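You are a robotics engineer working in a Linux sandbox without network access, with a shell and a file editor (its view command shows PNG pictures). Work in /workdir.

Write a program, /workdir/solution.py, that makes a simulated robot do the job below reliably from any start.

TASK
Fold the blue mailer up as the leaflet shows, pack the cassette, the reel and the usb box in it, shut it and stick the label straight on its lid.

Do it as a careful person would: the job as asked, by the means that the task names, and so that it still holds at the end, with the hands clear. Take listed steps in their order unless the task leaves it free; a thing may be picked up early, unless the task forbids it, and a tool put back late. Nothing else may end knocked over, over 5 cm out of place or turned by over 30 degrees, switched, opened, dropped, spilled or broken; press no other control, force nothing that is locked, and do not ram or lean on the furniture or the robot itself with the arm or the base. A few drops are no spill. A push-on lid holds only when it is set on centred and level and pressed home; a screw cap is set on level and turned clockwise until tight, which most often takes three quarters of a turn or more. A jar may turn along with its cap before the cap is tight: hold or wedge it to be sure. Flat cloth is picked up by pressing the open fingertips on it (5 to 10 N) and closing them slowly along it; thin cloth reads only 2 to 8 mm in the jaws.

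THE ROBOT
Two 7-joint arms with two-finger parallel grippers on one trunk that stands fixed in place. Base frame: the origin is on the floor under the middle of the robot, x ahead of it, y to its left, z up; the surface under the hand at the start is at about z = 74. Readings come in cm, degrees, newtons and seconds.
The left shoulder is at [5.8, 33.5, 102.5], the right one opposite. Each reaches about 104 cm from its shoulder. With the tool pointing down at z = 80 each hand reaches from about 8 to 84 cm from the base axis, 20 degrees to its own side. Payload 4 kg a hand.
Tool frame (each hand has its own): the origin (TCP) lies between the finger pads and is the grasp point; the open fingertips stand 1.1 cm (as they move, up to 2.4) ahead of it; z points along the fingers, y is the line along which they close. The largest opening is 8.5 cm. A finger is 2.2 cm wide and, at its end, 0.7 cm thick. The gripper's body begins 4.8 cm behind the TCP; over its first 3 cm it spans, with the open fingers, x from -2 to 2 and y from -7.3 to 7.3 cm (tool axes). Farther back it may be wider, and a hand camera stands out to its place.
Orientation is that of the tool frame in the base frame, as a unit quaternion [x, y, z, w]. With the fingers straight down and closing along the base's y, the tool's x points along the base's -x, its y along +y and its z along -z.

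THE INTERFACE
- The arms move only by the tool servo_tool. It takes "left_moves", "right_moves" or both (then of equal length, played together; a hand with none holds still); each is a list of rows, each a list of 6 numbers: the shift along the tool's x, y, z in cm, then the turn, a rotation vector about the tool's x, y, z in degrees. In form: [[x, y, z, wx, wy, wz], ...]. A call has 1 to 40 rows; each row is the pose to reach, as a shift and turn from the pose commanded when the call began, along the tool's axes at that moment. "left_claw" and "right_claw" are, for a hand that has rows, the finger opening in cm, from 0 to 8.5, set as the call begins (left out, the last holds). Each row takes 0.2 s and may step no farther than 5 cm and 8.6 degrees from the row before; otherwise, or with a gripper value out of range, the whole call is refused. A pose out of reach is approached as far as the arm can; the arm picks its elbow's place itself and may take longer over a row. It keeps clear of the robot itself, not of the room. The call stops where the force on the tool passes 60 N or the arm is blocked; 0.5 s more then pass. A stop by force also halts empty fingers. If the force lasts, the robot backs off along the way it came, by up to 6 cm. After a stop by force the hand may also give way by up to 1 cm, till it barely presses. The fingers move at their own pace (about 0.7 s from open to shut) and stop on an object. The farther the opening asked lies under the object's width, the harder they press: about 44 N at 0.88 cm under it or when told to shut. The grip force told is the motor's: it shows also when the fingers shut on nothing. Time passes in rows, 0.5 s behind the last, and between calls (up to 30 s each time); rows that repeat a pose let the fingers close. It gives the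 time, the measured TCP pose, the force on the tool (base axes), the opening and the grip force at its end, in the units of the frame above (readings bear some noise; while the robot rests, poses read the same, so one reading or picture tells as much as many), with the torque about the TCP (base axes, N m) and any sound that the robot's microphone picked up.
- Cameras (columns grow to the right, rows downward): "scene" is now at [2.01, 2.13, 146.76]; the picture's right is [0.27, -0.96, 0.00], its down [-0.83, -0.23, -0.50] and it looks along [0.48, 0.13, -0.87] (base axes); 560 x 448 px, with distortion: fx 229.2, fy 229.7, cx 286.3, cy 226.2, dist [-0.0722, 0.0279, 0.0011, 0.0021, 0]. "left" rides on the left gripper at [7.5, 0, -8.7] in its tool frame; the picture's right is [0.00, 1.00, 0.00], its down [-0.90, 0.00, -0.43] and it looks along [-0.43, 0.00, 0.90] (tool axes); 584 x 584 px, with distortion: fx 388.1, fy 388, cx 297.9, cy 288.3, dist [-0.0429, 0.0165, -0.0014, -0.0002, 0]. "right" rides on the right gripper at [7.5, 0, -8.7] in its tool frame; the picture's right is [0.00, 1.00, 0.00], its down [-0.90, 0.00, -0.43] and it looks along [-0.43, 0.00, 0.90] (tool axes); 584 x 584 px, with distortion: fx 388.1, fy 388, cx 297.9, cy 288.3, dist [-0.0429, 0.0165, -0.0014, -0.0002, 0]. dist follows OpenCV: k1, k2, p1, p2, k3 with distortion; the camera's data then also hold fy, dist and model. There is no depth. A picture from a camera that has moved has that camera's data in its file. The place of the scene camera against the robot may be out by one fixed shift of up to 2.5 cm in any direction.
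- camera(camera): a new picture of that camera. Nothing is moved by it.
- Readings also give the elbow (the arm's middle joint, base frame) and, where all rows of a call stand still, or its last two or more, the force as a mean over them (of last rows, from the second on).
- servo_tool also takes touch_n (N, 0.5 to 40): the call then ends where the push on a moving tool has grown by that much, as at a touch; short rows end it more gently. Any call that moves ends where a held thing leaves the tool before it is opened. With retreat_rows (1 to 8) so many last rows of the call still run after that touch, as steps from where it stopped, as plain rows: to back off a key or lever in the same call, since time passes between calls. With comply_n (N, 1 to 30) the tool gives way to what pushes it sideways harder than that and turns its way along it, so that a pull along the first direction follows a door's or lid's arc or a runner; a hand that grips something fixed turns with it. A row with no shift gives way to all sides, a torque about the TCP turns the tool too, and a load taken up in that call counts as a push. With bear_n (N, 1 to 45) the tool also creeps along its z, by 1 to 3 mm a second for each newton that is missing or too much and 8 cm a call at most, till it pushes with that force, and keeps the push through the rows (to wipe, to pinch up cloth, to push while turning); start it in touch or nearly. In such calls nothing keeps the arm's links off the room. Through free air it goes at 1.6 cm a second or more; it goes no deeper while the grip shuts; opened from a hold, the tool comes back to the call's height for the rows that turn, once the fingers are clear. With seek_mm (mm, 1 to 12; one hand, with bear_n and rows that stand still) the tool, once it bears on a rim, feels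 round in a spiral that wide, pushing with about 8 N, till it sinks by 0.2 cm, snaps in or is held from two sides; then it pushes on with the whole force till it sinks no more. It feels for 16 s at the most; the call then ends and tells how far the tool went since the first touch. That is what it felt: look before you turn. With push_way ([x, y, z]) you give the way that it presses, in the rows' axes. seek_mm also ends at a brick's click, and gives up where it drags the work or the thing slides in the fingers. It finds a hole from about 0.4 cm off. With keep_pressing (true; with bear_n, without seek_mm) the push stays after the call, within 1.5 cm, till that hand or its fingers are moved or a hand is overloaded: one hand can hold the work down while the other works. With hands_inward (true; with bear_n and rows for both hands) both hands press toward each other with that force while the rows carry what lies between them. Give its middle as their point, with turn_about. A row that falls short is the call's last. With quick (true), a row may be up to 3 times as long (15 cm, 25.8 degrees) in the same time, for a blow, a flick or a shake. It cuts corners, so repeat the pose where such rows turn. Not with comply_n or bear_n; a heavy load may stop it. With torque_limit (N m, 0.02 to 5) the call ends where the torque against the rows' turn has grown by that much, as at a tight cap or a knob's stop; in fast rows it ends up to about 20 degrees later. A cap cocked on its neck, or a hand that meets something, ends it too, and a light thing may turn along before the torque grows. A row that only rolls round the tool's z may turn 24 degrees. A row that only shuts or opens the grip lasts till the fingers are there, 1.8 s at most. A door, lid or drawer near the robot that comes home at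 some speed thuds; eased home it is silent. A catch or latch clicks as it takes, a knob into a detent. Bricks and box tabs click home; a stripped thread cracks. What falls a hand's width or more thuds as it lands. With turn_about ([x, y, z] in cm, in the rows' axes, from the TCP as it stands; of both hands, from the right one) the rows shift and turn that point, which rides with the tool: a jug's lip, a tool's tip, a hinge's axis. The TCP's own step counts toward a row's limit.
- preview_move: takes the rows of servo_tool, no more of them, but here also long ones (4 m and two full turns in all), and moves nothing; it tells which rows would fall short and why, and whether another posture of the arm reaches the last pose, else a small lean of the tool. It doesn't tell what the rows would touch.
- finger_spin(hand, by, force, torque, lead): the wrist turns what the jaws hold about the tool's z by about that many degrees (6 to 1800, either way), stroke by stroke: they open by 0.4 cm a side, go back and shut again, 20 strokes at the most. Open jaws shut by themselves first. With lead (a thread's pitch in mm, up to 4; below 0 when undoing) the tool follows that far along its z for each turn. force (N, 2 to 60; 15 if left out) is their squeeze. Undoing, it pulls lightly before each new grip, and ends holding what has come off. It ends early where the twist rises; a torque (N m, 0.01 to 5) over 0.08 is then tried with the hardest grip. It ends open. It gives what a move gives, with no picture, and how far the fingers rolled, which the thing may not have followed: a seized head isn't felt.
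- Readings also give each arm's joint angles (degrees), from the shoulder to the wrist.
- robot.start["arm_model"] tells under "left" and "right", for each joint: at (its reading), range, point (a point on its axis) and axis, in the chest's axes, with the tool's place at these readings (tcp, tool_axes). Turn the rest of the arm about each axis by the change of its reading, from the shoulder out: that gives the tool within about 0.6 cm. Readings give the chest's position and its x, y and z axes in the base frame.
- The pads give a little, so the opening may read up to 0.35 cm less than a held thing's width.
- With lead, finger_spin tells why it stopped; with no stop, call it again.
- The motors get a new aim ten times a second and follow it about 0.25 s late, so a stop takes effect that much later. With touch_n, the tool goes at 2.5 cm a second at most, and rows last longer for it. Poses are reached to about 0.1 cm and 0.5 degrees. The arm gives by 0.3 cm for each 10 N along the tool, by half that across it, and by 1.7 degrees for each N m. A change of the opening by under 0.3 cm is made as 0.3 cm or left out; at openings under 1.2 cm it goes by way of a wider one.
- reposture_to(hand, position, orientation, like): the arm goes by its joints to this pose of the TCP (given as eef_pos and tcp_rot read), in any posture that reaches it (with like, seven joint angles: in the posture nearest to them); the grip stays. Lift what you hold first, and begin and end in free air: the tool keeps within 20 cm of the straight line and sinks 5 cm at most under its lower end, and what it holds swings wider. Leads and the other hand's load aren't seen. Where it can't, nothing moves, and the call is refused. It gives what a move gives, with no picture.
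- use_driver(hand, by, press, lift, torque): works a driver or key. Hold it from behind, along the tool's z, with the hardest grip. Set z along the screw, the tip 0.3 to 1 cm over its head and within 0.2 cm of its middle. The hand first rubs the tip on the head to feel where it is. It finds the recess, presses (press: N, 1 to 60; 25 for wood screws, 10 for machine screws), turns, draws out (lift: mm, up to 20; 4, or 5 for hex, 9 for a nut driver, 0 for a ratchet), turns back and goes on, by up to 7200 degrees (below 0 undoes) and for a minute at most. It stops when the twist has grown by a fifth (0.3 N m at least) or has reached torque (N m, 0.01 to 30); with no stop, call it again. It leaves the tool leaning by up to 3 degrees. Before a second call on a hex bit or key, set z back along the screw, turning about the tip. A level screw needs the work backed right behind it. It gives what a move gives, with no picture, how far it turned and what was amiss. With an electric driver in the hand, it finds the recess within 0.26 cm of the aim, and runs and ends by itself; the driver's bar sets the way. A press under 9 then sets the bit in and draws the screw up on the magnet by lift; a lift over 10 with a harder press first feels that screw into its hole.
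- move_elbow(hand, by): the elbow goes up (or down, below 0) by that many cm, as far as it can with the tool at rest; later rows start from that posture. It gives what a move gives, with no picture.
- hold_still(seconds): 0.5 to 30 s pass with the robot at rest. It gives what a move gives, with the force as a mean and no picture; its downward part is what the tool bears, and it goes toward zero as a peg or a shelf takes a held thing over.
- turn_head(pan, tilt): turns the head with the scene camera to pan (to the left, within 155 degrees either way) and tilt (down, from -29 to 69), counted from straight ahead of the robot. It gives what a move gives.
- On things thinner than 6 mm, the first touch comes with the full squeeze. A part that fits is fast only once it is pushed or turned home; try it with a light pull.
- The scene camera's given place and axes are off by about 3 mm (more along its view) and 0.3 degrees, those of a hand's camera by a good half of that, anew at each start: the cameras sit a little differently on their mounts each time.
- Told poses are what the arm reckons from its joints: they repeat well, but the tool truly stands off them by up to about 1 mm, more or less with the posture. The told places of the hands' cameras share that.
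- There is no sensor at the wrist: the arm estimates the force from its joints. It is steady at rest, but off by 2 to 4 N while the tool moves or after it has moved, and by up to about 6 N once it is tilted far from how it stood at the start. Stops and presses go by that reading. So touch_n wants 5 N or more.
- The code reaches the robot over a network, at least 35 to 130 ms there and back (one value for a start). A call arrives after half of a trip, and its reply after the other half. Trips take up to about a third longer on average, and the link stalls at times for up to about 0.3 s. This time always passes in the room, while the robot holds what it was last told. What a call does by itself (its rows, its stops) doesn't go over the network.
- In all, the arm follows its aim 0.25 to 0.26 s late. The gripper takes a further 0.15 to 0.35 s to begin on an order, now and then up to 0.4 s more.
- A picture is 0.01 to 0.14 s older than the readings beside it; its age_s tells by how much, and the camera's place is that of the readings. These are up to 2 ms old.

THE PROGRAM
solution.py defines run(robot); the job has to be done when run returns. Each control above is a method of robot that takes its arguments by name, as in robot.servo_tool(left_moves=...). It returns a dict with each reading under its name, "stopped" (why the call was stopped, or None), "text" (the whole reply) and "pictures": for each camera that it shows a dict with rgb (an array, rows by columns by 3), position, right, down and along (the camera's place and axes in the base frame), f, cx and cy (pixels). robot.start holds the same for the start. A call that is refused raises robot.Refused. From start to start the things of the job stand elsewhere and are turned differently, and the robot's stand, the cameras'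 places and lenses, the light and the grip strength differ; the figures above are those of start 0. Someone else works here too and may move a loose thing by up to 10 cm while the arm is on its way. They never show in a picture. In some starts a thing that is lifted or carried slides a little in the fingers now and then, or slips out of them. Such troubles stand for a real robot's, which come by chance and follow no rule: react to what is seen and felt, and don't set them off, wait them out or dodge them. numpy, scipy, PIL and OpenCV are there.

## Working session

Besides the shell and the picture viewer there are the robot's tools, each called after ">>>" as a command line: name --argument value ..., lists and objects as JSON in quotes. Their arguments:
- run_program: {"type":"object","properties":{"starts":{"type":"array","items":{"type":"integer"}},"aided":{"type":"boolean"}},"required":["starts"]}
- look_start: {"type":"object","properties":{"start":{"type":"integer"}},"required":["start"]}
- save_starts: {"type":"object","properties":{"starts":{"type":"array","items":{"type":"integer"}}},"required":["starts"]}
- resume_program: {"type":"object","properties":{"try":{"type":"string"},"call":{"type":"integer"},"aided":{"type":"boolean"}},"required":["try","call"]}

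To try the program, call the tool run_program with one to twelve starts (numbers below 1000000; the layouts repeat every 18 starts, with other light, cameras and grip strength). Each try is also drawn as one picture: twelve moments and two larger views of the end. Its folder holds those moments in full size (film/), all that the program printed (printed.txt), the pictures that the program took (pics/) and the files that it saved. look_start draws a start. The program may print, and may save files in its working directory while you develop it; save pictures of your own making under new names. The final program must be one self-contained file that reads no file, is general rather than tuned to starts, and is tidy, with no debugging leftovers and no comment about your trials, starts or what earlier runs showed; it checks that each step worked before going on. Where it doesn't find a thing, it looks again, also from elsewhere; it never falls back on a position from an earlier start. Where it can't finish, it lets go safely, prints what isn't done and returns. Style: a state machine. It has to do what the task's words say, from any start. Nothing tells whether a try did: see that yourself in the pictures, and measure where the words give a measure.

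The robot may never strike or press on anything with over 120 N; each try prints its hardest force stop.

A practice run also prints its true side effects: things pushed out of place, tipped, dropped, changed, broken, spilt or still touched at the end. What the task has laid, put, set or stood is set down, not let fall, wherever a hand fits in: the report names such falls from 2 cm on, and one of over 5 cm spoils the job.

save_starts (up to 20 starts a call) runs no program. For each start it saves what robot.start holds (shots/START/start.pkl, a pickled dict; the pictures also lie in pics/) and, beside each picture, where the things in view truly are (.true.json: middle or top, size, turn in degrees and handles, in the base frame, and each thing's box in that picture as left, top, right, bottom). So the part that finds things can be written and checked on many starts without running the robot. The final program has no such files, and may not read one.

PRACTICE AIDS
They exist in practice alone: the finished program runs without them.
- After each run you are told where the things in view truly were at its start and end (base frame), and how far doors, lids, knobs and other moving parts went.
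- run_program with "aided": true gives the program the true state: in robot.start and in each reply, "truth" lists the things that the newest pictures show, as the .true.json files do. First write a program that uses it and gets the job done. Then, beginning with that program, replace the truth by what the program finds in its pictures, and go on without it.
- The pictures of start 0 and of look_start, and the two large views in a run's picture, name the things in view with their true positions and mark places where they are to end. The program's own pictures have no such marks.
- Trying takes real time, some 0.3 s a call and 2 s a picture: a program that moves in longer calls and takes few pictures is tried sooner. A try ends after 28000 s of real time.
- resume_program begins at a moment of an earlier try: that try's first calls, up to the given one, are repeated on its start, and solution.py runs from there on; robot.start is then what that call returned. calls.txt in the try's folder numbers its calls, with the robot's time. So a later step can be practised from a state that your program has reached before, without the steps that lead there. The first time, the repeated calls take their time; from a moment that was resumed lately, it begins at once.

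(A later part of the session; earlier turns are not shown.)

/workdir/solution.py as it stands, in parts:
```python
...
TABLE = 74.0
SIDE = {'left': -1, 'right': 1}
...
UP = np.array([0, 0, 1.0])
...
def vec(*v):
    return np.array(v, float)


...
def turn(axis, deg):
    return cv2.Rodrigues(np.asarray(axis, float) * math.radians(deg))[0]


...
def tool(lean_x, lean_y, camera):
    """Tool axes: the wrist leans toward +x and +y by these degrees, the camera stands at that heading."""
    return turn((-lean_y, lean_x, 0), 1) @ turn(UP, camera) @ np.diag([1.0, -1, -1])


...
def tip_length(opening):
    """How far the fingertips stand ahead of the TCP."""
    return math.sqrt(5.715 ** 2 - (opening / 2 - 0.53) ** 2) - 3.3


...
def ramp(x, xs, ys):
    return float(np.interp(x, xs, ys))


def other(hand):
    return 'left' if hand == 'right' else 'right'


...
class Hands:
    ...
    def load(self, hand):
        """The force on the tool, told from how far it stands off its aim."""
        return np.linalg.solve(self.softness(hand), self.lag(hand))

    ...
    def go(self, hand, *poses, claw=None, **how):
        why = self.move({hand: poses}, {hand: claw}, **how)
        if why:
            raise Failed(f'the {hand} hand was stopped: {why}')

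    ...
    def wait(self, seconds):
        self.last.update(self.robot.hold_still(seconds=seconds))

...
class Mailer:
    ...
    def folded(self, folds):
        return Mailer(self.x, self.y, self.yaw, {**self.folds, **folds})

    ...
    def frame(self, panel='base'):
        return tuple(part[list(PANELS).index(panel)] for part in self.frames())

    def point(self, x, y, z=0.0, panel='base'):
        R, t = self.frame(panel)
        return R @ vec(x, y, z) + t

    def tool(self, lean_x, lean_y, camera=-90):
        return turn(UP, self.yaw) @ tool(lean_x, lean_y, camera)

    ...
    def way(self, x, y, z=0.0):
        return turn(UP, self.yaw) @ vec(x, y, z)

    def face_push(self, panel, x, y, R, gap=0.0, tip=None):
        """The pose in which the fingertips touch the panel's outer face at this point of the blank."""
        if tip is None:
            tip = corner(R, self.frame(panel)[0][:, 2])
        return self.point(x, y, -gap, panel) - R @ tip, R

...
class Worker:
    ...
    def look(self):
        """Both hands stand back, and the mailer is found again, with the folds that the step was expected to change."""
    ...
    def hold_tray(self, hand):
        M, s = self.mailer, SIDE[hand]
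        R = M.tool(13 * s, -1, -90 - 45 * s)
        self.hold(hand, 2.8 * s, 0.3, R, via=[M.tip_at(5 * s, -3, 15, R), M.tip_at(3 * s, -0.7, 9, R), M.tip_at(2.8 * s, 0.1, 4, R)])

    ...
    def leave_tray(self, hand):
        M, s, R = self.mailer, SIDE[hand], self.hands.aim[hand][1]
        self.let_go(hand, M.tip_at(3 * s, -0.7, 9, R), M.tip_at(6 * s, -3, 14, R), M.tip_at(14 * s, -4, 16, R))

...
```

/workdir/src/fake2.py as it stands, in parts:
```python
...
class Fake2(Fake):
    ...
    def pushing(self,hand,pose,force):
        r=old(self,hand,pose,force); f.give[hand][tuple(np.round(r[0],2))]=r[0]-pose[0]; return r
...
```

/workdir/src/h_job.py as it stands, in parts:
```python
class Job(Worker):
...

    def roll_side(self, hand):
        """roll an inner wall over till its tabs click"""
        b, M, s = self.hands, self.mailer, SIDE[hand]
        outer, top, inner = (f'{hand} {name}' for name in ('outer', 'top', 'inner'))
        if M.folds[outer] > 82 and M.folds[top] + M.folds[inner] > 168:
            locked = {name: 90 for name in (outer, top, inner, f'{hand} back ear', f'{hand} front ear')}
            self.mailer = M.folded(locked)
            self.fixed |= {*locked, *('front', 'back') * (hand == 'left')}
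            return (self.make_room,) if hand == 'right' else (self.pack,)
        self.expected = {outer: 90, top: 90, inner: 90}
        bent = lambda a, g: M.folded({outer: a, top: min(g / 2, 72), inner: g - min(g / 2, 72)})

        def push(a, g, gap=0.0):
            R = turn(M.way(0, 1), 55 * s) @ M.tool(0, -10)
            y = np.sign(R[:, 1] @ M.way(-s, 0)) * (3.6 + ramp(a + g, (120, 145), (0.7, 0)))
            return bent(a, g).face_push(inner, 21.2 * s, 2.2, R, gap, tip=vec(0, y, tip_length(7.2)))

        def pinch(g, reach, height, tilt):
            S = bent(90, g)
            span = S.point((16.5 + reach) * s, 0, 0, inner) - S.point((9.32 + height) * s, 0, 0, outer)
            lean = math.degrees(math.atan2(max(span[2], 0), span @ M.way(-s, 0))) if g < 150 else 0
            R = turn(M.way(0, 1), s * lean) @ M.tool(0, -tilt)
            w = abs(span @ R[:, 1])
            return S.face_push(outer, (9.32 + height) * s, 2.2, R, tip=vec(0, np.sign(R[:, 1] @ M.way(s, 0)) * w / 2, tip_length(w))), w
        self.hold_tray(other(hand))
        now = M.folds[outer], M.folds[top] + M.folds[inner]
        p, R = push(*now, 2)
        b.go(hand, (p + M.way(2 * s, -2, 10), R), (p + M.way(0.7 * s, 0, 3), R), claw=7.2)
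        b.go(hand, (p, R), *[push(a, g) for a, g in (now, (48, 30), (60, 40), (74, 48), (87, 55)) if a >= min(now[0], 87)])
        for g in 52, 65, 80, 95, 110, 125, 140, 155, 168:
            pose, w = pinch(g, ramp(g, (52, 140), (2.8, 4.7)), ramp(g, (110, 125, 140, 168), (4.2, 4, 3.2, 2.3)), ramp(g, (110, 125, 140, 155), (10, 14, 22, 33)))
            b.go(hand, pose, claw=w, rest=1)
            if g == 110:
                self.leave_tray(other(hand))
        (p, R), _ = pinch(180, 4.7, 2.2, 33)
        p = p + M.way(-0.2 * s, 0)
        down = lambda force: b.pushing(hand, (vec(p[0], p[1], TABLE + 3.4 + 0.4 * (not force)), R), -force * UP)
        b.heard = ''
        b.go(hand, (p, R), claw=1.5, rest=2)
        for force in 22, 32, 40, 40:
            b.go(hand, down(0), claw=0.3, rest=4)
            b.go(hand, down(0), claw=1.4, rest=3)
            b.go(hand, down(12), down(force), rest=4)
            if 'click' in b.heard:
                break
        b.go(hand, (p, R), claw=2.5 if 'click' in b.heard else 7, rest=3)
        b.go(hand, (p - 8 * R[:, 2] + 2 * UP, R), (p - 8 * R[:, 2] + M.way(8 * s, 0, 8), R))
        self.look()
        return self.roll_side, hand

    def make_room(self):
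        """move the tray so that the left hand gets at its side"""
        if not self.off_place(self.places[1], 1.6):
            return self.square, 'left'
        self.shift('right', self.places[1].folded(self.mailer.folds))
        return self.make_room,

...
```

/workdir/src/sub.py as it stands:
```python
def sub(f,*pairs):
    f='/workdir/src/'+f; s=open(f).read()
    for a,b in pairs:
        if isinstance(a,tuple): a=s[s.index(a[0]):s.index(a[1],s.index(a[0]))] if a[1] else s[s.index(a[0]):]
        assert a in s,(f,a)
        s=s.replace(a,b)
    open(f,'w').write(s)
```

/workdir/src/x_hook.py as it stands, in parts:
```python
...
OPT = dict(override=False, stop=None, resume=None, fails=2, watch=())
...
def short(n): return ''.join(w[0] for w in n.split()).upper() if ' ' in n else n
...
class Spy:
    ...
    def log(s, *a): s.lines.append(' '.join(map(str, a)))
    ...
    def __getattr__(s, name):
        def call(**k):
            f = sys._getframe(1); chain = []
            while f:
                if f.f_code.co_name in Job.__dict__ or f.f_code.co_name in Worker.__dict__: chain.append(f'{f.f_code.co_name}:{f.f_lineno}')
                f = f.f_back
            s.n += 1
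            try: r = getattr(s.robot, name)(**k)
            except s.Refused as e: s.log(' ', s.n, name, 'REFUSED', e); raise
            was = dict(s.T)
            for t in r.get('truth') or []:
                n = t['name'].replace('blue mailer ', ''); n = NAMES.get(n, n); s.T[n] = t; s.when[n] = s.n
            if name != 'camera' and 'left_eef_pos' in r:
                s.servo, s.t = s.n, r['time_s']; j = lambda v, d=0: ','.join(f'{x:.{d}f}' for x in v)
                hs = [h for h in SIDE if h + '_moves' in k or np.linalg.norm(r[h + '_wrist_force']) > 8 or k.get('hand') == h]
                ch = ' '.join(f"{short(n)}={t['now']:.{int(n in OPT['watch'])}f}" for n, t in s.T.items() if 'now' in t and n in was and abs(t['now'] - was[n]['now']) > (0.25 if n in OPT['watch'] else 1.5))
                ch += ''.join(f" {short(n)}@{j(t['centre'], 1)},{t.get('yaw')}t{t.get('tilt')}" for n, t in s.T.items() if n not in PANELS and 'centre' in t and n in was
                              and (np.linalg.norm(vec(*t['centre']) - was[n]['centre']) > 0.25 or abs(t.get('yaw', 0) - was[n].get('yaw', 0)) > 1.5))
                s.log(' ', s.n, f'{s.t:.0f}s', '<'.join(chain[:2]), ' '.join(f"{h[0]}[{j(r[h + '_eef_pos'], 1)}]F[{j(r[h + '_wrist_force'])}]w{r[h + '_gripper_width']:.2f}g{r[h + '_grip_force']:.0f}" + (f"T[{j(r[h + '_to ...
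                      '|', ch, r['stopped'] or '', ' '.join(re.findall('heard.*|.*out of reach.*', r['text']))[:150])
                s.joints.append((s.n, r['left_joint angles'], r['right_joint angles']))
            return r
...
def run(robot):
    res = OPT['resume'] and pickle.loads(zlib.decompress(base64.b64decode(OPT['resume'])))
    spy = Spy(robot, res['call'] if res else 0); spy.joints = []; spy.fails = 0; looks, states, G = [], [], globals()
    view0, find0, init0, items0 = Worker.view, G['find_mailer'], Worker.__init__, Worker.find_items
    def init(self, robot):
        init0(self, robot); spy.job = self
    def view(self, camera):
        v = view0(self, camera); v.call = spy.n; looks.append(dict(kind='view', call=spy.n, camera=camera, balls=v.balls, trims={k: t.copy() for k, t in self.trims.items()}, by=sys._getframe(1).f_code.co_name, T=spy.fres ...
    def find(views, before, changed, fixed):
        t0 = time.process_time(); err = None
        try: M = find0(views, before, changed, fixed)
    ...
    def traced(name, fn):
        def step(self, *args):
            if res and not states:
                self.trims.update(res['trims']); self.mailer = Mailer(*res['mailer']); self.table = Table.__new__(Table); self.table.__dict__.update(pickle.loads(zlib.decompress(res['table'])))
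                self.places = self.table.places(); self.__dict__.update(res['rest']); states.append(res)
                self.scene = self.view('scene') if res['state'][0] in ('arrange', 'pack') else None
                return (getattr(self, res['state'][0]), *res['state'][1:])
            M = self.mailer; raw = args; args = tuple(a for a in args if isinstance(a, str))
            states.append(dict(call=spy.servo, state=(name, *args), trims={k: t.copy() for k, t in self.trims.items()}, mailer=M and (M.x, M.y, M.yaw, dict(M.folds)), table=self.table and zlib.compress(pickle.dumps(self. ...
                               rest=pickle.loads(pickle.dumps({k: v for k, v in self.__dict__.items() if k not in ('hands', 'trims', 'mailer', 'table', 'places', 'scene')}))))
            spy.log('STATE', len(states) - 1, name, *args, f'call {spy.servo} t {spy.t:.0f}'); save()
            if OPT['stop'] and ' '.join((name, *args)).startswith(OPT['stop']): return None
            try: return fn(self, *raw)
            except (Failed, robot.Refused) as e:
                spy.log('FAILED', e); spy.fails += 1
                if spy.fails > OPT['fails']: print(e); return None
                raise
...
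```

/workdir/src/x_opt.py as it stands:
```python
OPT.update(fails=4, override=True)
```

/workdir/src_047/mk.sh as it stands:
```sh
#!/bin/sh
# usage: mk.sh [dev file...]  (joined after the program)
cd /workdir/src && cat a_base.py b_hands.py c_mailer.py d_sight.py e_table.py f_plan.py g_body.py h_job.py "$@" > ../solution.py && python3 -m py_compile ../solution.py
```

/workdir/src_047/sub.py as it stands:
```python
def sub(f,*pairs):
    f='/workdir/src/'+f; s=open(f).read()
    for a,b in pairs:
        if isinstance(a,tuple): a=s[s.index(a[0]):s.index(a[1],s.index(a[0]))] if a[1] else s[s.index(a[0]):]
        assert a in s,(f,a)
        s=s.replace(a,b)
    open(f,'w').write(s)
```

```bash
cd /workdir/src && cp -r /workdir/src /workdir/src_061 && python3 - <<'E'
from sub import sub
sub('h_job.py', (('    def roll_side(self, hand):', '    def make_room(self):'), '''    def roll_side(self, hand):
        """roll an inner wall over"""
        b, M, s = self.hands, self.mailer, SIDE[hand]
        walls = outer, top, inner = [f'{hand} {name}' for name in ('outer', 'top', 'inner')]
        self.expected = dict.fromkeys(walls, 90)
        a0, t0, i0 = (M.folds[name] for name in walls)

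        # The narrow top strip has to be folded first, by a push close to it: only then do the tabs spring into their slots.
        lead = [((90, t, max(i0, 28)), ramp(t, (t0, 106), (0.9, 2.2))) for t in np.arange(t0 + 6, 112, 7)]
        w = max(self.roll_depth(hand, *step) for step in lead) / 0.92
        if t0 + i0 < 75:
            rise = [self.rolling(hand, (a, t0 + 2, i0 + 4), 4.7, w, 55, gap=gap) for a, gap in [(a0 - 2, 2), *[(a, 0) for a in np.linspace(a0, 88, 6)]]]
        else:
            R = self.rolling(hand, *lead[0], w, 55)[1]
            tip = vec(0, np.sign(R[:, 1] @ M.way(s, 0)) * w / 2, tip_length(w))
            rise = [M.folded({outer: a}).face_push(outer, 15.4 * s, 2.2, R, gap, tip) for a, gap in [(a0, 2), *[(a, 0) for a in np.linspace(a0, 88, 6)]]]
        self.hold_tray(other(hand))
        p, R = rise[0]
        b.go(hand, (p + M.way(2 * s, -2, 10), R), (p + M.way(0.7 * s, 0, 3), R), claw=w)
        b.go(hand, *rise)
        for step in lead:
            b.go(hand, self.rolling(hand, *step, w))
        self.leave_tray(other(hand))
        b.wait(3)
        for folds, reach, tilt in ((90, 97, max(i0, 48)), 3.4, 22), ((90, 90, 66), 4.7, 33), ((90, 80, 88), 4.7, 33):
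            w = self.roll_depth(hand, folds, reach)
            b.go(hand, self.rolling(hand, folds, reach, w, 0, tilt), claw=w, rest=1)
        return self.lock_side, hand

    def roll_depth(self, hand, folds, reach):
        """How far inside the upright outer wall a point of the inner wall lies, this far from its crease."""
        S, s = self.mailer.folded({f'{hand} {name}': a for name, a in zip(('outer', 'top', 'inner'), folds)}), SIDE[hand]
        return (S.point((16.5 + reach) * s, 0, 0, f'{hand} inner') - S.point(9.47 * s, 0)) @ S.way(-s, 0)

    def rolling(self, hand, folds, reach, w, lean=None, tilt=10, gap=0.0):
        """The pose with one fingertip on the inner wall. Unless a lean is given, the other one backs the outer wall."""
        S, s = self.mailer.folded({f'{hand} {name}': a for name, a in zip(('outer', 'top', 'inner'), folds)}), SIDE[hand]
        if lean is None:
            lean = np.clip(math.degrees(math.acos(min(1, self.roll_depth(hand, folds, reach) / w))), 0, ramp(sum(folds[1:]), (115, 170), (55, 0)))
        R = turn(S.way(0, 1), s * lean) @ S.tool(0, -tilt)
        y, n = np.sign(R[:, 1] @ S.way(-s, 0)), np.clip(8 * R.T @ S.frame(f'{hand} inner')[0][:, 2], -1, 1)
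        return S.face_push(f'{hand} inner', (16.5 + reach) * s, 2.2, R, gap, vec(1.1 * n[0], y * (w / 2 + 0.7 * max(n[1] * y, 0)), tip_length(w)))

    def lock_side(self, hand):
        """press an inner wall home till its tabs click"""
        b, M, s = self.hands, self.mailer, SIDE[hand]
        walls = [f'{hand} {name}' for name in ('outer', 'top', 'inner')]
        self.expected = dict.fromkeys(walls, 90)
        R = M.tool(0, -33)
        p = M.point(9 * s, 2.2, 2.35) - tip_length(1) * R[:, 2]
        down = lambda force: b.pushing(hand, (vec(p[0], p[1], TABLE + 3.4 + 0.4 * (not force)), R), -force * UP)
        b.heard = ''
        b.go(hand, (p, R), claw=1.5, rest=2)
        for w in 0.98, 0.93, 1.03, 0.88, 0.96, 1.0:
            b.go(hand, down(0), claw=w, rest=5)
            b.go(hand, down(12), down(30), rest=4)
            if 'click' in b.heard:
                break
            b.go(hand, down(0), claw=1.5, rest=3)
        b.go(hand, (p, R), claw=2.5 if 'click' in b.heard else 7, rest=3)
        b.go(hand, (p - 8 * R[:, 2] + 2 * UP, R), (p - 8 * R[:, 2] + M.way(8 * s, 0, 8), R))
        self.look()
        if 'click' not in b.heard:
            return self.roll_side, hand
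        locked = dict.fromkeys([*walls, f'{hand} back ear', f'{hand} front ear'], 90)
        self.mailer = self.mailer.folded(locked)
        self.fixed |= {*locked, *('front', 'back') * (hand == 'left')}
        return (self.make_room,) if hand == 'right' else (self.pack,)

'''))
sub('x_hook.py',
 ("    res = OPT['resume'] and pickle.loads(zlib.decompress(base64.b64decode(OPT['resume'])))\n",
  "    res = OPT['resume'] and min(pickle.loads(zlib.decompress(base64.b64decode(OPT['resume']))), key=lambda r: abs(vec(*r['joints']) - [robot.start[h + '_joint angles'] for h in SIDE]).sum())\n"),
 ("(0.25 if n in OPT['watch'] else 1.5))", "(0.05 if n in OPT['watch'] else 1.5))"),
 ("            was = dict(s.T)\n", "            was = {**s.T, **s.shown}\n"),
 ("                ch += ''.join(f\" {short(n)}@", "                s.shown = {n: t if f'{short(n)}=' in ch or n not in was else was[n] for n, t in s.T.items() if 'now' in t}\n                ch += ''.join(f\" {short(n)}@"),
 ("spy.joints = [];", "spy.joints = []; spy.shown = {};"))
E
cat > dev.sh <<'E'
#!/bin/sh
# usage: dev.sh "override=True, stop='pack'" [run:stateIndex[:call:stateName] ...]   builds solution.py with the hook
cd /workdir/src && python3 - "$@" <<'P'
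import sys,pickle,zlib,base64
s=f'OPT.update({sys.argv[1]})\n'; R=[]
for spec in sys.argv[2:]:
    a=spec.split(':'); D=pickle.load(open(f'/workdir/runs/{a[0]}/dev.pkl','rb')); st=dict(D['states'][int(a[1])])
    if len(a)>2: st['call']=int(a[2]); st['state']=(a[3],*(a[4:] or st['state'][1:]))
    st['joints']=min(D['joints'],key=lambda j:abs(j[0]-st['call']))[1:]; R.append(st); print(a[0],'resume at call',st['call'],st['state'])
if R: s+=f"OPT['resume'] = {base64.b64encode(zlib.compress(pickle.dumps(R))).decode()!r}\n"
open('x_opt.py','w').write(s)
P
./mk.sh x_hook.py x_opt.py
E
./mk.sh; cat fake2.py | head -80; cd /tmp; python3 /workdir/src/fake2.py 4 roll_side 2>&1 | tail -20
```

```text
"""Runs the whole state machine on a kinematic stand-in: python3 fake2.py LAYOUT [state names to report]"""
import sys, pickle, runpy, types, inspect, numpy as np
sys.path.insert(0,'/workdir/src')
from fake import *
import os; ENV=os.environ.get('ENV')
class Fake2(Fake):
    def __init__(s,G,n):
        L=pickle.load(open('/workdir/dev/layouts.pkl','rb'))[n]; Fake.__init__(s,G,n,G['Mailer'](*L['M'])); s.L=L; T=L['T']; s.grip={'left':0,'right':0}
        s.items={k:(np.array([*T[k]['centre'][:2],T[k]['centre'][2]+.8]),T[k]['yaw']) for k in G['ITEMS']}; s.quiet=False
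        s.leaf=T.get('leaflet') or dict(centre={6:[73,55,87],7:[78,50,87]}[n],yaw=-90)
    def reply(s):
        r=Fake.reply(s)
        for h in s.arm: r[h+'_elbow']=s.arm[h].fk(s.q[h])[2][3]; r[h+'_grip_force']=20
        for h in s.arm:
            if s.w[h]==0.3: r[h+'_gripper_width']=0.9
            if round(s.w[h],2) in (3.7,4.7,4.9,4.82): r[h+'_gripper_width']+=0.5
        r['text']='heard: click'; return r
    def note(s,k,v):
        if ENV and not (k[1] in ('FENCE','FEEDER','LEAFLET','UNREACHED','near','far','joint','pole','table','reel','usb box','cassette') or (s.M.folds['lid']>80 and k[0]!='hands' and s.pose['right'][0][1]>s.M.y)): return
        Fake.note(s,k,v)
    def turn_head(s,**k): return {}
    def reposture_to(s,hand,position,orientation,like):
        s.pose[hand]=np.array(position),Rot.from_quat(orientation).as_matrix(); s.q[hand]=s.arm[hand].ik(*s.pose[hand],np.radians(like))[0]; return s.reply()
    def extra(s,h,W,names):
        G=s.G; t=s.L['table']; T=s.L['T']; out={}
        def box(c,yaw,half): d=abs((W-c)@G['turn'](G['UP'],yaw))-half; return np.linalg.norm(d.clip(0),axis=1)+np.minimum(d.max(1),0)
        out['FENCE']=box(np.array([t['far']+1,t['right']+100,74]),0,np.array([1,100,11.3]))
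        out['FEEDER']=box(np.array(T['label feeder']['centre']),T['label feeder']['yaw'],np.array([6,5.9,3.75]))
        P=(W-[*s.leaf['centre'][:2],74])@G['turn'](G['UP'],s.leaf['yaw']); u=unit([11.65,27.5]); a=(P[:,1]+9.65)*u[0]+P[:,2]*u[1]; n=(P[:,1]+9.65)*u[1]-P[:,2]*u[0]
        d=abs(np.c_[P[:,0],a-15,n-1.5])-[21,15,1.5]; out['LEAFLET']=np.linalg.norm(d.clip(0),axis=1)+np.minimum(d.max(1),0)
        for k,(m,yaw) in s.job.items.items(): out[k]=box(m-[0,0,.8],yaw,np.array([*G['ITEMS'][k].max(0),.8]))+(0.8 if k=='reel' else 0)
        for k,d in out.items(): i=d.argmin(); s.note((h,k,names[i].replace('pad','tip')),d[i])
def main(n,only):
    G=runpy.run_path('/workdir/solution.py')['Job'].survey.__globals__; f=Fake2(G,n); Mailer=G['Mailer']; Job=G['Job']; Hands=G['Hands']
    for name in('tip_at','face_push','edge_push'):
        def wrapf(fn):
            def g(self,*a,**k):
                r=fn(self,*a,**k); f.states[tuple(np.round(r[0],2))]=self; return r
            return g
        setattr(Mailer,name,wrapf(getattr(Mailer,name)))
    old=Hands.pushing
    def pushing(self,hand,pose,force):
        r=old(self,hand,pose,force); f.give[hand][tuple(np.round(r[0],2))]=r[0]-pose[0]; return r
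    Hands.pushing=pushing; Hands.load=lambda self,h: -12*unit(self.aim[h][0]*[1,1,0]*0+[f.job.mailer.x,f.job.mailer.y,0]-self.aim[h][0]*[1,1,0])
    def press(self,hand,pose,way,force): self.go(hand,self.pushing(hand,pose,force*way)); return pose[0]
    Hands.press=press
    move=Hands.move
    def moved(self,*a,**k):
        fr=[x for x in inspect.stack(0) if x.function in Job.__dict__]; name=fr[0].function if fr else '?'
        f.check=not only or any(x.function in only for x in fr)
        r=move(self,*a,**k)
        sub=[x for x in inspect.stack(0) if x.function in G['Worker'].__dict__]
        if f.check: f.report(f"{name}{'>'+sub[-1].function if sub else ''}:{fr[0].lineno if fr else ''}")
        f.log={}; return r
    Hands.move=moved
    def survey(self):
        f.job=self; self.go_home(); self.mailer=f.M; t=G['Table'].__new__(G['Table']); t.__dict__.update(f.L['table']); self.table=t; t.label_place=lambda v:t.label if self.skew is None else None; self.places=t.places(); return self.arrange,
    def find_items(self):
        f.items.update(self.items); self.go_home(); self.items={k:v for k,v in f.items.items() if k not in self.packed}; self.scene=1
    Job.label_on_lid=lambda self,h:(np.zeros(3),0)
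    Job.survey=survey; Job.find_items=find_items; Job.view=lambda self,c:types.SimpleNamespace(dark=0); G['fit_label']=lambda v,g,m,yaw:(m,yaw,1)
    def find(views,guess,changed,fixed): f.M=guess.folded({**changed,'base':0}); return f.M
    slide=Job.slide
    def slid(self,path):
        old=self.mailer; f.items.update(self.items); slide(self,path); M=self.mailer
        f.items={k:((M.point(*((m-old.point(0,0))@old.frame()[0])),y+M.yaw-old.yaw) if G['rides'](old,m) else (m,y)) for k,(m,y) in f.items.items()}
    Job.slide=slid
    look=Job.look
    def looked(self): f.M=self.mailer.folded({**self.expected,'base':0}); look(self)
    Job.look=looked; G['find_mailer']=find
    G['fit_item']=lambda views,name,near,reach:(*f.job.items[name],1)
    G['fit_slab']=lambda views,o,th,near,reach,yaws:(near,float(np.median(yaws)),0 if reach==0.6 else 1)
    run=G.get('real_run',G['run']); run(f); print('time',round(f.t))
if __name__=='__main__':
    for n in sys.argv[1].split(','): print('LAYOUT',n); main(int(n),sys.argv[2:])
LAYOUT 4
320 roll_side>leave_tray:1441: r:right inner/link- -0.1[8.3,2.5,4.2]
326 roll_side:1445: r:right outer/link- 0.3, r:right top/link- 0.4
327 roll_side:1445: r:right outer/link- 0.4
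390 roll_side>hold_tray:1435: r:right inner/link- 0.4, r:right top/link- 0.4
409 roll_side>leave_tray:1441: l:left inner/link+ -0.1[-8.3,2.5,4.2]
415 roll_side:1445: l:left outer/link+ 0.3, l:left top/link+ 0.4
416 roll_side:1445: l:left outer/link+ 0.4
time 711
```

```bash
cd /workdir/src && python3 - <<'E'
from sub import sub
sub('h_job.py', ('''        self.expected = dict.fromkeys(walls, 90)
        a0, t0, i0 = (M.folds[name] for name in walls)
''', '''        a0, t0, i0 = (M.folds[name] for name in walls)
        if 'click' in b.heard and a0 > 82 and t0 + i0 > 168:
            locked, b.heard = dict.fromkeys([*walls, f'{hand} back ear', f'{hand} front ear'], 90), ''
            self.mailer = M.folded(locked)
            self.fixed |= {*locked, *('front', 'back') * (hand == 'left')}
            return (self.make_room,) if hand == 'right' else (self.pack,)
        self.expected, b.heard = dict.fromkeys(walls, 90), ''
'''),
('''        return self.lock_side, hand
''', '''        return self.lock_side(hand)
'''),
('''        """press an inner wall home till its tabs click"""
        b, M, s = self.hands, self.mailer, SIDE[hand]
        walls = [f'{hand} {name}' for name in ('outer', 'top', 'inner')]
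        self.expected = dict.fromkeys(walls, 90)
''', '''        """Squeezes the rolled wall to about its thickness, which brings the tabs over their slots, and presses it home with the palm."""
        b, M, s = self.hands, self.mailer, SIDE[hand]
'''),
("        b.heard = ''\n        b.go(hand, (p, R), claw=1.5, rest=2)", "        b.go(hand, (p, R), claw=1.5, rest=2)"),
(("        if 'click' not in b.heard:\n", '    def make_room'), '''        return self.roll_side, hand

'''),
('"""roll an inner wall over"""', '"""roll an inner wall over till its tabs click"""'))
E
./dev.sh "fails=1, stop='make_room', override=True, watch=('right top','right inner','right outer')" 061_start53:28 061_start50:26:180:lock_side 061_start62:28
```

```text
061_start53 resume at call 190 ('roll_side', 'right')
061_start50 resume at call 180 ('lock_side', 'right')
061_start62 resume at call 186 ('roll_side', 'right')
```

>>> resume_program --try "061_start53" --call 190 --aided true

```text
start 53: the program ran to its end; ended at 967 s after 326 calls; force stops 0; side effects: none; picture: runs/062_start53/film.png
truly, at the start (base frame, cm): blue mailer middle [50.9, -5.9, 74.1], turned -119.0 degrees; cassette middle [78.3, -16.9, 75.1], turned 6.0 degrees; blue mailer inside top [51.2, -6.1, 74.3], turned -119.0 degrees; reel middle [52.9, -30.1, 74.8], turned 21.0 degrees; usb box middle [73.3, -26.0, 75.1], turned 134.0 degrees; label middle [40.5, 36.3, 81.5], turned -97.0 degrees; blue mailer left front ear middle [48.7, 8.4, 74.1], turned to -0.0 degrees (shut 90.0, open 0.0); blue mailer left wall top middle [58.7, 8.3, 74.1], turned to 0.0 degrees (shut 90.0, open 0.0); blue mailer left inner wall middle [60.3, 11.4, 74.1], turned to 0.0 degrees (shut 90.0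, open 0.0); blue mailer left outer wall middle [56.9, 5.2, 74.1], turned to -0.0 degrees (shut 90.0, open 0.0); blue mailer left back ear middle [64.1, 0.0, 74.1], turned to 0.0 degrees (shut 90.0, open 0.0); blue mailer front wall middle [43.1, -1.6, 74.1], turned to 0.0 degrees (shut 90.0, open 0.0); blue mailer right inner wall middle [41.4, -23.1, 74.1], turned to 0.0 degrees (shut 90.0, open 0.0); blue mailer right back ear middle [53.0, -20.2, 74.1], turned to -0.0 degrees (shut 90.0, open 0.0); blue mailer right lid wing middle [61.3, -23.6, 74.2], turned to 0.0 degrees (shut 90.0, open 0.0); blue mailer right wall top middle [43.1, -20.1, 74.1], turned to 0.0 degrees (shut 90.0, open 0.0)
truly, at the end (base frame, cm): blue mailer middle [45.0, -5.3, 74.1], turned -116.0 degrees; cassette middle [64.1, -25.0, 74.8], turned -180.0 degrees; blue mailer inside top [45.4, -5.4, 74.3], turned -116.0 degrees; reel middle [64.0, -32.5, 74.8], turned -40.0 degrees; usb box middle [73.5, -34.4, 74.8], turned -179.0 degrees; label middle [40.5, 36.3, 81.5], turned -97.0 degrees; blue mailer right lid wing middle [47.5, -18.3, 85.9], turned to 0.8 degrees (shut 90.0, open 0.0); blue mailer tuck flap middle [54.6, -10.0, 93.8], turned to 0.3 degrees (shut 90.0, open 0.0); blue mailer right inner wall middle [40.5, -14.4, 80.6], turned to 77.4 degrees (shut 90.0, open 0.0); blue mailer right wall top middle [39.1, -17.2, 79.6], turned to 38.6 degrees (shut 90.0, open 0.0); blue mailer lid middle [52.2, -8.8, 85.8], turned to -12.8 degrees (shut 90.0, open 0.0); blue mailer left lid wing middle [56.9, 0.7, 85.8], turned to 0.1 degrees (shut 90.0, open 0.0); blue mailer right back ear middle [44.1, -15.0, 77.5], turned to 86.1 degrees (shut 90.0, open 0.0); blue mailer left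 front ear middle [46.3, 4.2, 77.2], turned to 89.2 degrees (shut 90.0, open 0.0); blue mailer right outer wall middle [40.0, -15.4, 76.7], turned to 51.8 degrees (shut 90.0, open 0.0); blue mailer right front ear middle [38.3, -12.0, 77.2], turned to 88.6 degrees (shut 90.0, open 0.0)
truly, parts that move: blue mailer left front ear turns from 90 (shut) to 0 (open) degrees: -0 at the start, -76.4 to 155.2 on the way, 89.2 at the end; blue mailer left wall top turns from 90 (shut) to 0 (open) degrees: 0 at the start, 0 to 0.2 on the way, 0.2 at the end; blue mailer left inner wall turns from 90 (shut) to 0 (open) degrees: 0 at the start, 0 to 0 on the way, 0 at the end; blue mailer left outer wall turns from 90 (shut) to 0 (open) degrees: -0 at the start, -0 to 2.7 on the way, 0.5 at the end; blue mailer left back ear turns from 90 (shut) to 0 (open) degrees: 0 at the start, -76 to 151.7 on the way, 86.9 at the end; blue mailer front wall turns from 90 (shut) to 0 (open) degrees: 0 at the start, 0 to 160.5 on the way, 91.3 at the end; blue mailer right inner wall turns from 90 (shut) to 0 (open) degrees: 0 at the start, 0 to 137.1 on the way, 77.4 at the end; blue mailer right back ear turns from 90 (shut) to 0 (open) degrees: -0 at the start, -76 to 151.8 on the way, 86.1 at the end
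Not done: could not roll an inner wall over till its tabs click; the steps after it were left out.
```

>>> resume_program --try "061_start50" --call 180 --aided true

```text
start 50: the program ran to its end; ended at 429 s after 10 calls; force stops 0; side effects: none; picture: runs/063_start50/film.png
truly, at the start (base frame, cm): blue mailer middle [52.3, 4.8, 74.1], turned -123.0 degrees; cassette middle [59.8, -31.7, 74.8], turned 130.0 degrees; blue mailer inside top [52.6, 4.6, 74.3], turned -123.0 degrees; reel middle [52.3, -18.3, 74.8], turned 63.0 degrees; usb box middle [70.5, -22.6, 74.8], turned -99.0 degrees; label middle [50.3, 38.8, 81.5], turned -72.0 degrees; blue mailer left front ear middle [51.1, 19.3, 74.1], turned to -0.0 degrees (shut 90.0, open 0.0); blue mailer left outer wall middle [59.1, 15.5, 74.1], turned to -0.0 degrees (shut 90.0, open 0.0); blue mailer left wall top middle [61.0, 18.5, 74.1], turned to 0.0 degrees (shut 90.0, open 0.0); blue mailer front wall middle [44.8, 9.6, 74.1], turned to 0.0 degrees (shut 90.0, open 0.0); blue mailer left inner wall middle [62.9, 21.4, 74.1], turned to 0.0 degrees (shut 90.0, open 0.0); label feeder middle [53.8, 40.0, 77.7], turned -72.0 degrees; blue mailer right back ear middle [53.5, -9.6, 74.1], turned to 0.0 degrees (shut 90.0, open 0.0); blue mailer right inner wall middle [41.6, -11.8, 74.1], turned to 0.0 degrees (shut 90.0, open 0.0); blue mailer right lid wing middle [61.4, -13.6, 74.1], turned to 0.0 degrees (shut 90.0, open 0.0); blue mailer right wall top middle [43.5, -8.8, 74.1], turned to 0.0 degrees (shut 90.0, open 0.0)
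truly, at the end (base frame, cm): blue mailer middle [48.3, -0.7, 74.1], turned -100.0 degrees; cassette middle [59.8, -31.7, 74.8], turned 130.0 degrees; blue mailer inside top [48.6, -0.8, 74.3], turned -100.0 degrees; reel middle [38.6, -26.1, 74.8], turned 63.0 degrees; usb box middle [64.5, -22.5, 74.8], turned -90.0 degrees; label middle [50.3, 38.8, 81.5], turned -72.0 degrees; blue mailer right lid wing middle [52.7, -12.3, 86.1], turned to 0.8 degrees (shut 90.0, open 0.0); blue mailer tuck flap middle [56.0, -2.1, 94.3], turned to 0.4 degrees (shut 90.0, open 0.0); blue mailer left lid wing middle [56.5, 8.6, 86.1], turned to 0.1 degrees (shut 90.0, open 0.0); blue mailer right wall top middle [46.7, -9.6, 80.7], turned to 87.1 degrees (shut 90.0, open 0.0); blue mailer lid middle [54.6, -1.9, 86.1], turned to -10.8 degrees (shut 90.0, open 0.0); blue mailer right outer wall middle [46.6, -9.9, 77.4], turned to 89.6 degrees (shut 90.0, open 0.0); blue mailer right inner wall middle [46.7, -9.2, 77.5], turned to 92.3 degrees (shut 90.0, open 0.0); blue mailer left front ear middle [46.8, 8.7, 77.2], turned to 90.2 degrees (shut 90.0, open 0.0); blue mailer left back ear middle [52.9, 7.7, 77.2], turned to 87.2 degrees (shut 90.0, open 0.0); blue mailer left wall top middle [51.1, 15.2, 74.2], turned to 0.3 degrees (shut 90.0, open 0.0)
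truly, parts that move: blue mailer left front ear turns from 90 (shut) to 0 (open) degrees: -0 at the start, -76 to 154.5 on the way, 90.2 at the end; blue mailer left outer wall turns from 90 (shut) to 0 (open) degrees: -0 at the start, -0 to 3.1 on the way, 0 at the end; blue mailer left wall top turns from 90 (shut) to 0 (open) degrees: 0 at the start, 0 to 0.3 on the way, 0.3 at the end; blue mailer front wall turns from 90 (shut) to 0 (open) degrees: 0 at the start, 0 to 160.4 on the way, 91.1 at the end; blue mailer left inner wall turns from 90 (shut) to 0 (open) degrees: 0 at the start, 0 to 0 on the way, 0 at the end; blue mailer right back ear turns from 90 (shut) to 0 (open) degrees: 0 at the start, -76 to 150.7 on the way, 89.5 at the end; blue mailer right inner wall turns from 90 (shut) to 0 (open) degrees: 0 at the start, 0 to 109.1 on the way, 92.3 at the end; blue mailer right lid wing turns from 90 (shut) to 0 (open) degrees: 0 at the start, 0 to 1.3 on the way, 0.8 at the end
```

```bash
cd /workdir/runs; cat > ../dev/rl.py <<'E'
import re,sys
L=open(f'/workdir/runs/{sys.argv[1]}/log.txt').read().split('\n'); val={}; n=0; out=[]
for l in L:
    for k,v in re.findall(r' ([RL][OTI])=(-?[\d.]+)',l.split('|')[1] if '|' in l and not l.startswith('LOOK') else ''): val[k]=float(v)
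    if l.startswith('STATE'):
        if out: print(' ; '.join(out)); out=[]
        if 'roll_side' in l or 'lock_side' in l: s=l.split()[3][0].upper(); n+=1
        if n>int(sys.argv[2]): break
    elif l.startswith('LOOK'): out.append(l[:150])
    elif re.search(r'\ds (roll|lock)_side:',l):
        s=globals().get('s','R'); m=re.search(s.lower()+r'\[[^]]*,([\d.]+)\]F\[[^]]*,(-?\d+)\]w([\d.]+)g(\d+)',l)
        t,i=val.get(s+'T',0),val.get(s+'I',0)
        if m: out.append(f"{val.get(s+'O',0):.0f}/{t:g}/{i:g}"+(f' z{m[1]} F{m[2]} w{m[3]}g{m[4]} S{t+i:.1f}' if 'lock' in l else f' g{m[4]}'*(int(m[4])>3))+'!'*('click' in l))
print(' ; '.join(out))
E
python3 ../dev/rl.py 063_start50 1; python3 ../dev/rl.py 062_start53 2
```

```text
0/0/0 z78.5 F4 w1.36g6 S0.0 ; 90/71/109.1 z77.7 F1 w0.92g1 S180.1 ; 90/71/109.1 z77.8 F-0 w0.92g2 S180.1 ; 90/88.2/92.2 z77.3 F27 w0.95g2 S180.4! ; 90/87.1/92.3 z78.4 F-2 w2.52g0 S179.4 ; 90/87.1/92.3 z93.2 F-0 w2.52g0 S179.4 ; LOOK 188 48.3,-0.7,259.5 front=88 back=91 lid=-11 LBE=90 LFE=90 RO=34 RT=3 RI=17 RBE=89 RFE=88 cpu0.6  || off 0.01,-0.02,0.3 LBE-3 RO+56 RT+84 RI+75 B

0/0/0 ; 84/8.6/34.5 ; 80/13.9/50.4 ; 82/14.4/51.1 ; 84/13.9/50.6 ; 86/14.2/51.1 ; 87/15.5/54.2 ; 88/15.7/58.6 ; 90/16.2/64.4 ; 90/18.4/69.8 ; 90/20.9/76.9 ; 90/21.3/86 ; 90/20.8/93.4 ; 90/20.7/99.5 ; 87/18.6/109.9 ; 86/18/116.3 ; 86/17.5/118.5 ; 89/15.3/128.9 ; 90/15.7/137.1 ; 90/28.1/133.5 g9 ; 90/41.2/128.1 z78.5 F5 w1.72g6 S169.3 ; 90/52.3/123.8 z78.0 F6 w1.20g6 S176.1 ; 90/69.5/108.5 z77.5 F34 w1.12g5 S178.0 ; 90/59.1/114.3 z77.8 F-1 w1.56g1 S173.4 ; 90/59.1/119.8 z77.7 F-0 w1.00g2 S178.9 ; 90/69.3/109.7 z77.5 F32 w1.04g3 S179.0 ; 90/60.3/113.2 z77.8 F0 w1.56g1 S173.5 ; 90/60.2/119 z77.7 F0 w0.96g2 S179.2 ; 90/69.2/110.1 z77.5 F31 w1.00g2 S179.3 ; 90/60.9/112.8 z77.7 F-0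 w1.52g1 S173.7 ; 90/60.8/118.8 z77.7 F0 w0.92g2 S179.6 ; 90/70.3/109.2 z77.5 F32 w1.00g3 S179.5 ; 90/61.5/112.4 z77.8 F-1 w1.52g0 S173.9 ; 90/56.4/121.7 z77.8 F2 w1.04g4 S178.1 ; 90/57.9/120.7 z77.8 F-0 w1.04g3 S178.6 ; 90/70.3/109 z77.5 F32 w1.00g3 S179.3 ; 90/62/111.6 z77.8 F-1 w1.52g0 S173.6 ; 90/61.8/117.9 z77.8 F-0 w0.92g1 S179.7 ; 90/70.2/109.3 z77.5 F31 w1.00g2 S179.5 ; 90/62.2/111.8 z77.8 F-0 w1.52g1 S174.0 ; 85/44.6/90.5 z78.4 F-1 w7.00g0 S135.1 ; 52/38.3/78.7 z93.2 F-1 w7.00g0 S117.0 ; LOOK 237 48.0,-6.0,259.2 front=88 back=91 lid=-12 LBE=90 LFE=89 RO=53 RT=42 RI=71 RBE=90 RFE=90 cpu4.1  || off 0.03,0.12,-0.2 RT-4 RI+8
52/38.3/78.7 ; 88/40.1/69.5 ; 88/40.5/76.4 ; 88/41.7/81.8 ; 88/44.6/85.9 ; 89/45.6/90.8 ; 88/47.3/96.1 ; 88/48.2/100.1 ; 89/49.5/107.8 ; 90/52.4/113.7 ; 90/55.6/118.4 ; 90/57.3/120.7 ; 90/53.7/113.7 ; 88/51.3/105.1 ; 90/52.2/114.7 ; 90/54.1/118.9 z78.4 F1 w1.48g0 S173.0 ; 90/58/120.1 z77.9 F4 w1.04g2 S178.1 ; 90/68.9/110 z77.5 F4 w1.04g2 S178.9 ; 90/69.7/109 z77.5 F34 w1.04g2 S178.7 ; 90/62/111.3 z77.7 F-1 w1.56g0 S173.3 ; 90/61.6/118 z77.7 F-1 w0.92g3 S179.6 ; 90/70.2/109.9 z77.5 F34 w0.96g4 S180.1 ; 90/61.6/112 z77.7 F1 w1.52g0 S173.6 ; 90/61.4/118.2 z77.7 F0 w0.92g2 S179.6 ; 90/69.7/109.2 z77.5 F33 w1.04g0 S178.9 ; 90/61.9/112.2 z77.7 F-1 w1.48g1 S174.1 ; 90/61.9/117.8 z77.7 F-0 w0.92g3 S179.7 ; 90/69.1/110.8 z77.6 F3 w0.96g4 S179.9 ; 90/70.2/109.8 z77.5 F34 w0.96g3 S180.0 ; 90/62.6/111.3 z77.8 F1 w1.56g1 S173.9 ; 90/62.4/117.2 z77.8 F-0 w0.96g1 S179.6 ; 90/70.5/108.7 z77.5 F34 w1.04g3 S179.2 ; 90/62.3/111.3 z77.7 F1 w1.56g1 S173.6 ; 90/62.1/117.6 z77.7 F0 w0.96g1 S179.7 ; 90/70.5/108.9 z77.5 F32 w1.04g3 S179.4 ; 90/62.7/110.9 z77.7 F1 w1.56g0 S173.6 ; 85/44.6/90 z78.3 F0 w7.08g0 S134.6 ; 52/38.6/78.7 z93.1 F0 w7.04g0 S117.3 ; LOOK 282 47.3,-5.9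,256.4 front=88 back=89 lid=-12 LBE=89 LFE=89 RO=53 RT=37 RI=77 RBE=90 RFE=90 cpu3.1  || off -0.05,0.08,0.6 
```

```bash
cd /workdir/src && python3 - <<'E'
from sub import sub
sub('h_job.py', ("ramp(t, (t0, 106), (0.9, 2.2))) for t in np.arange(t0 + 6, 112, 7)]", "ramp(t, (t0, 110), (1.0, 2.0))) for t in np.arange(t0 + 6, 116, 7)]"),
("(a, t0 + 2, i0 + 4), 4.7, w, 55, gap=gap) for a, gap in [(a0 - 2, 2), *[(a, 0) for a in np.linspace(a0, 88, 6)]]]", "(a, t0 + 2, i0 + 4), ramp(a, (40, 60), (3, 1)), w, 55, gap=gap) for a, gap in [(a0 - 2, 2), *[(a, 0) for a in np.linspace(a0, 90, 8)]]]"),
("""        for w in 0.98, 0.93, 1.03, 0.88, 0.96, 1.0:
""", """        for w, force in (0.98, 30), (0.94, 42), (0.98, 50), (0.9, 50):
"""), ("down(12), down(30), rest=4", "down(12), down(force), rest=4"))
sub('x_hook.py', ("            if OPT['stop'] and", "            if len(states) > OPT.get('states', 999): return None\n            if OPT['stop'] and"))
E
./dev.sh "fails=1, states=2, stop='make_room', override=True, watch=('right top','right inner','right outer')" 061_start53:28 061_start62:28
```

```text
061_start53 resume at call 190 ('roll_side', 'right')
061_start62 resume at call 186 ('roll_side', 'right')
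```

>>> resume_program --try "061_start53" --call 190 --aided true

```text
start 53: the program ran to its end; ended at 515 s after 42 calls; force stops 0; side effects: none; picture: runs/064_start53/film.png
truly, at the start (base frame, cm): blue mailer middle [50.9, -5.9, 74.1], turned -119.0 degrees; cassette middle [78.3, -16.9, 75.1], turned 6.0 degrees; blue mailer inside top [51.2, -6.1, 74.3], turned -119.0 degrees; reel middle [52.9, -30.1, 74.8], turned 21.0 degrees; usb box middle [73.3, -26.0, 75.1], turned 134.0 degrees; label middle [40.5, 36.3, 81.5], turned -97.0 degrees; blue mailer left front ear middle [48.7, 8.4, 74.1], turned to -0.0 degrees (shut 90.0, open 0.0); blue mailer left wall top middle [58.7, 8.3, 74.1], turned to 0.0 degrees (shut 90.0, open 0.0); blue mailer left inner wall middle [60.3, 11.4, 74.1], turned to 0.0 degrees (shut 90.0, open 0.0); blue mailer left outer wall middle [56.9, 5.2, 74.1], turned to -0.0 degrees (shut 90.0, open 0.0); blue mailer left back ear middle [64.1, 0.0, 74.1], turned to 0.0 degrees (shut 90.0, open 0.0); blue mailer front wall middle [43.1, -1.6, 74.1], turned to 0.0 degrees (shut 90.0, open 0.0); blue mailer right inner wall middle [41.4, -23.1, 74.1], turned to 0.0 degrees (shut 90.0, open 0.0); blue mailer right back ear middle [53.0, -20.2, 74.1], turned to -0.0 degrees (shut 90.0, open 0.0); blue mailer right lid wing middle [61.3, -23.6, 74.2], turned to 0.0 degrees (shut 90.0, open 0.0); blue mailer right wall top middle [43.1, -20.1, 74.1], turned to 0.0 degrees (shut 90.0, open 0.0)
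truly, at the end (base frame, cm): blue mailer middle [48.4, -7.2, 74.2], turned -97.0 degrees; cassette middle [64.1, -25.0, 74.8], turned -180.0 degrees; blue mailer inside top [48.8, -7.3, 74.3], turned -97.0 degrees; reel middle [64.0, -32.5, 74.8], turned -40.0 degrees; usb box middle [73.5, -34.4, 74.8], turned -179.0 degrees; label middle [40.5, 36.3, 81.5], turned -97.0 degrees; blue mailer right lid wing middle [53.4, -18.6, 86.1], turned to 0.8 degrees (shut 90.0, open 0.0); blue mailer left lid wing middle [56.2, 2.4, 86.1], turned to 0.1 degrees (shut 90.0, open 0.0); blue mailer tuck flap middle [56.3, -8.3, 94.3], turned to 0.4 degrees (shut 90.0, open 0.0); blue mailer right wall top middle [47.2, -16.2, 80.6], turned to 93.6 degrees (shut 90.0, open 0.0); blue mailer lid middle [54.8, -8.1, 86.1], turned to -11.4 degrees (shut 90.0, open 0.0); blue mailer right outer wall middle [47.1, -16.5, 77.4], turned to 89.6 degrees (shut 90.0, open 0.0); blue mailer right inner wall middle [47.2, -15.8, 77.4], turned to 85.8 degrees (shut 90.0, open 0.0); blue mailer left front ear middle [46.5, 2.1, 77.2], turned to 89.8 degrees (shut 90.0, open 0.0); blue mailer left back ear middle [52.6, 1.4, 77.2], turned to 87.4 degrees (shut 90.0, open 0.0); blue mailer left wall top middle [50.4, 8.8, 74.2], turned to 0.1 degrees (shut 90.0, open 0.0)
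truly, parts that move: blue mailer left front ear turns from 90 (shut) to 0 (open) degrees: -0 at the start, -0 to 90.1 on the way, 89.8 at the end; blue mailer left wall top turns from 90 (shut) to 0 (open) degrees: 0 at the start, 0 to 0.1 on the way, 0.1 at the end; blue mailer left inner wall turns from 90 (shut) to 0 (open) degrees: 0 at the start, 0 to 0 on the way, 0 at the end; blue mailer left outer wall turns from 90 (shut) to 0 (open) degrees: -0 at the start, -0 to -0 on the way, 0 at the end; blue mailer left back ear turns from 90 (shut) to 0 (open) degrees: 0 at the start, 0 to 87.7 on the way, 87.4 at the end; blue mailer front wall turns from 90 (shut) to 0 (open) degrees: 0 at the start, 0 to 91.7 on the way, 91.2 at the end; blue mailer right inner wall turns from 90 (shut) to 0 (open) degrees: 0 at the start, 0 to 110.5 on the way, 85.8 at the end; blue mailer right back ear turns from 90 (shut) to 0 (open) degrees: -0 at the start, -0 to 90.1 on the way, 89.5 at the end
```

```bash
cd /workdir/runs; python3 ../dev/rl.py 064_start53 1
```

```text
0/0/0 ; 88/7.4/31.5 ; 89/7.3/31.3 ; 90/7.5/31.4 ; 90/10.3/35.3 ; 90/12.8/39.9 ; 90/17/46.4 ; 90/20.1/50.1 ; 90/28.4/52.4 ; 90/34/54.5 ; 90/39.4/55.6 ; 90/48.2/56.3 ; 90/54.5/55.9 ; 90/63/55.6 ; 88/71.1/55.8 ; 86/77.1/55.7 ; 87/78.7/59.1 ; 88/79/69.2 ; 88/77/81 ; 89/80.9/87.2 ; 89/76.7/93.7 z78.8 F8 w1.72g7 S170.4 ; 90/69.7/106.4 z78.3 F13 w1.28g8 S176.1 ; 90/69.8/107.9 z77.5 F33 w1.16g6 S177.7 ; 90/69.1/104.5 z77.9 F-0 w1.56g0 S173.6 ; 90/69.3/109.1 z77.8 F-0 w1.08g3 S178.4 ; 90/69.6/108.9 z77.5 F40 w1.08g4 S178.5 ; 90/68.6/105.5 z77.9 F-1 w1.52g1 S174.1 ; 90/69.3/109.5 z77.8 F0 w1.08g0 S178.8 ; 90/69.2/109.7 z77.8 F0 w1.04g2 S178.9 ; 90/69.5/109.3 z77.5 F48 w1.04g2 S178.8 ; 90/68.8/104.9 z77.8 F-0 w1.56g1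 S173.7 ; 90/69.5/110.5 z77.8 F-0 w0.92g4 S180.0 ; 90/94.8/85.5 z77.2 F46 w0.96g4 S180.3! ; 90/93.6/85.8 z78.2 F-0 w2.52g0 S179.4 ; 90/93.6/85.8 z93.2 F-0 w2.52g0 S179.4 ; LOOK 230 48.4,-7.3,262.3 front=88 back=91 lid=-11 LBE=89 LFE=89 RO=89 RT=88 RI=90 RBE=88 RFE=87 cpu4.0  || off -0.02,0.08,0.3 RT+6 RI-4 RFE+3
```

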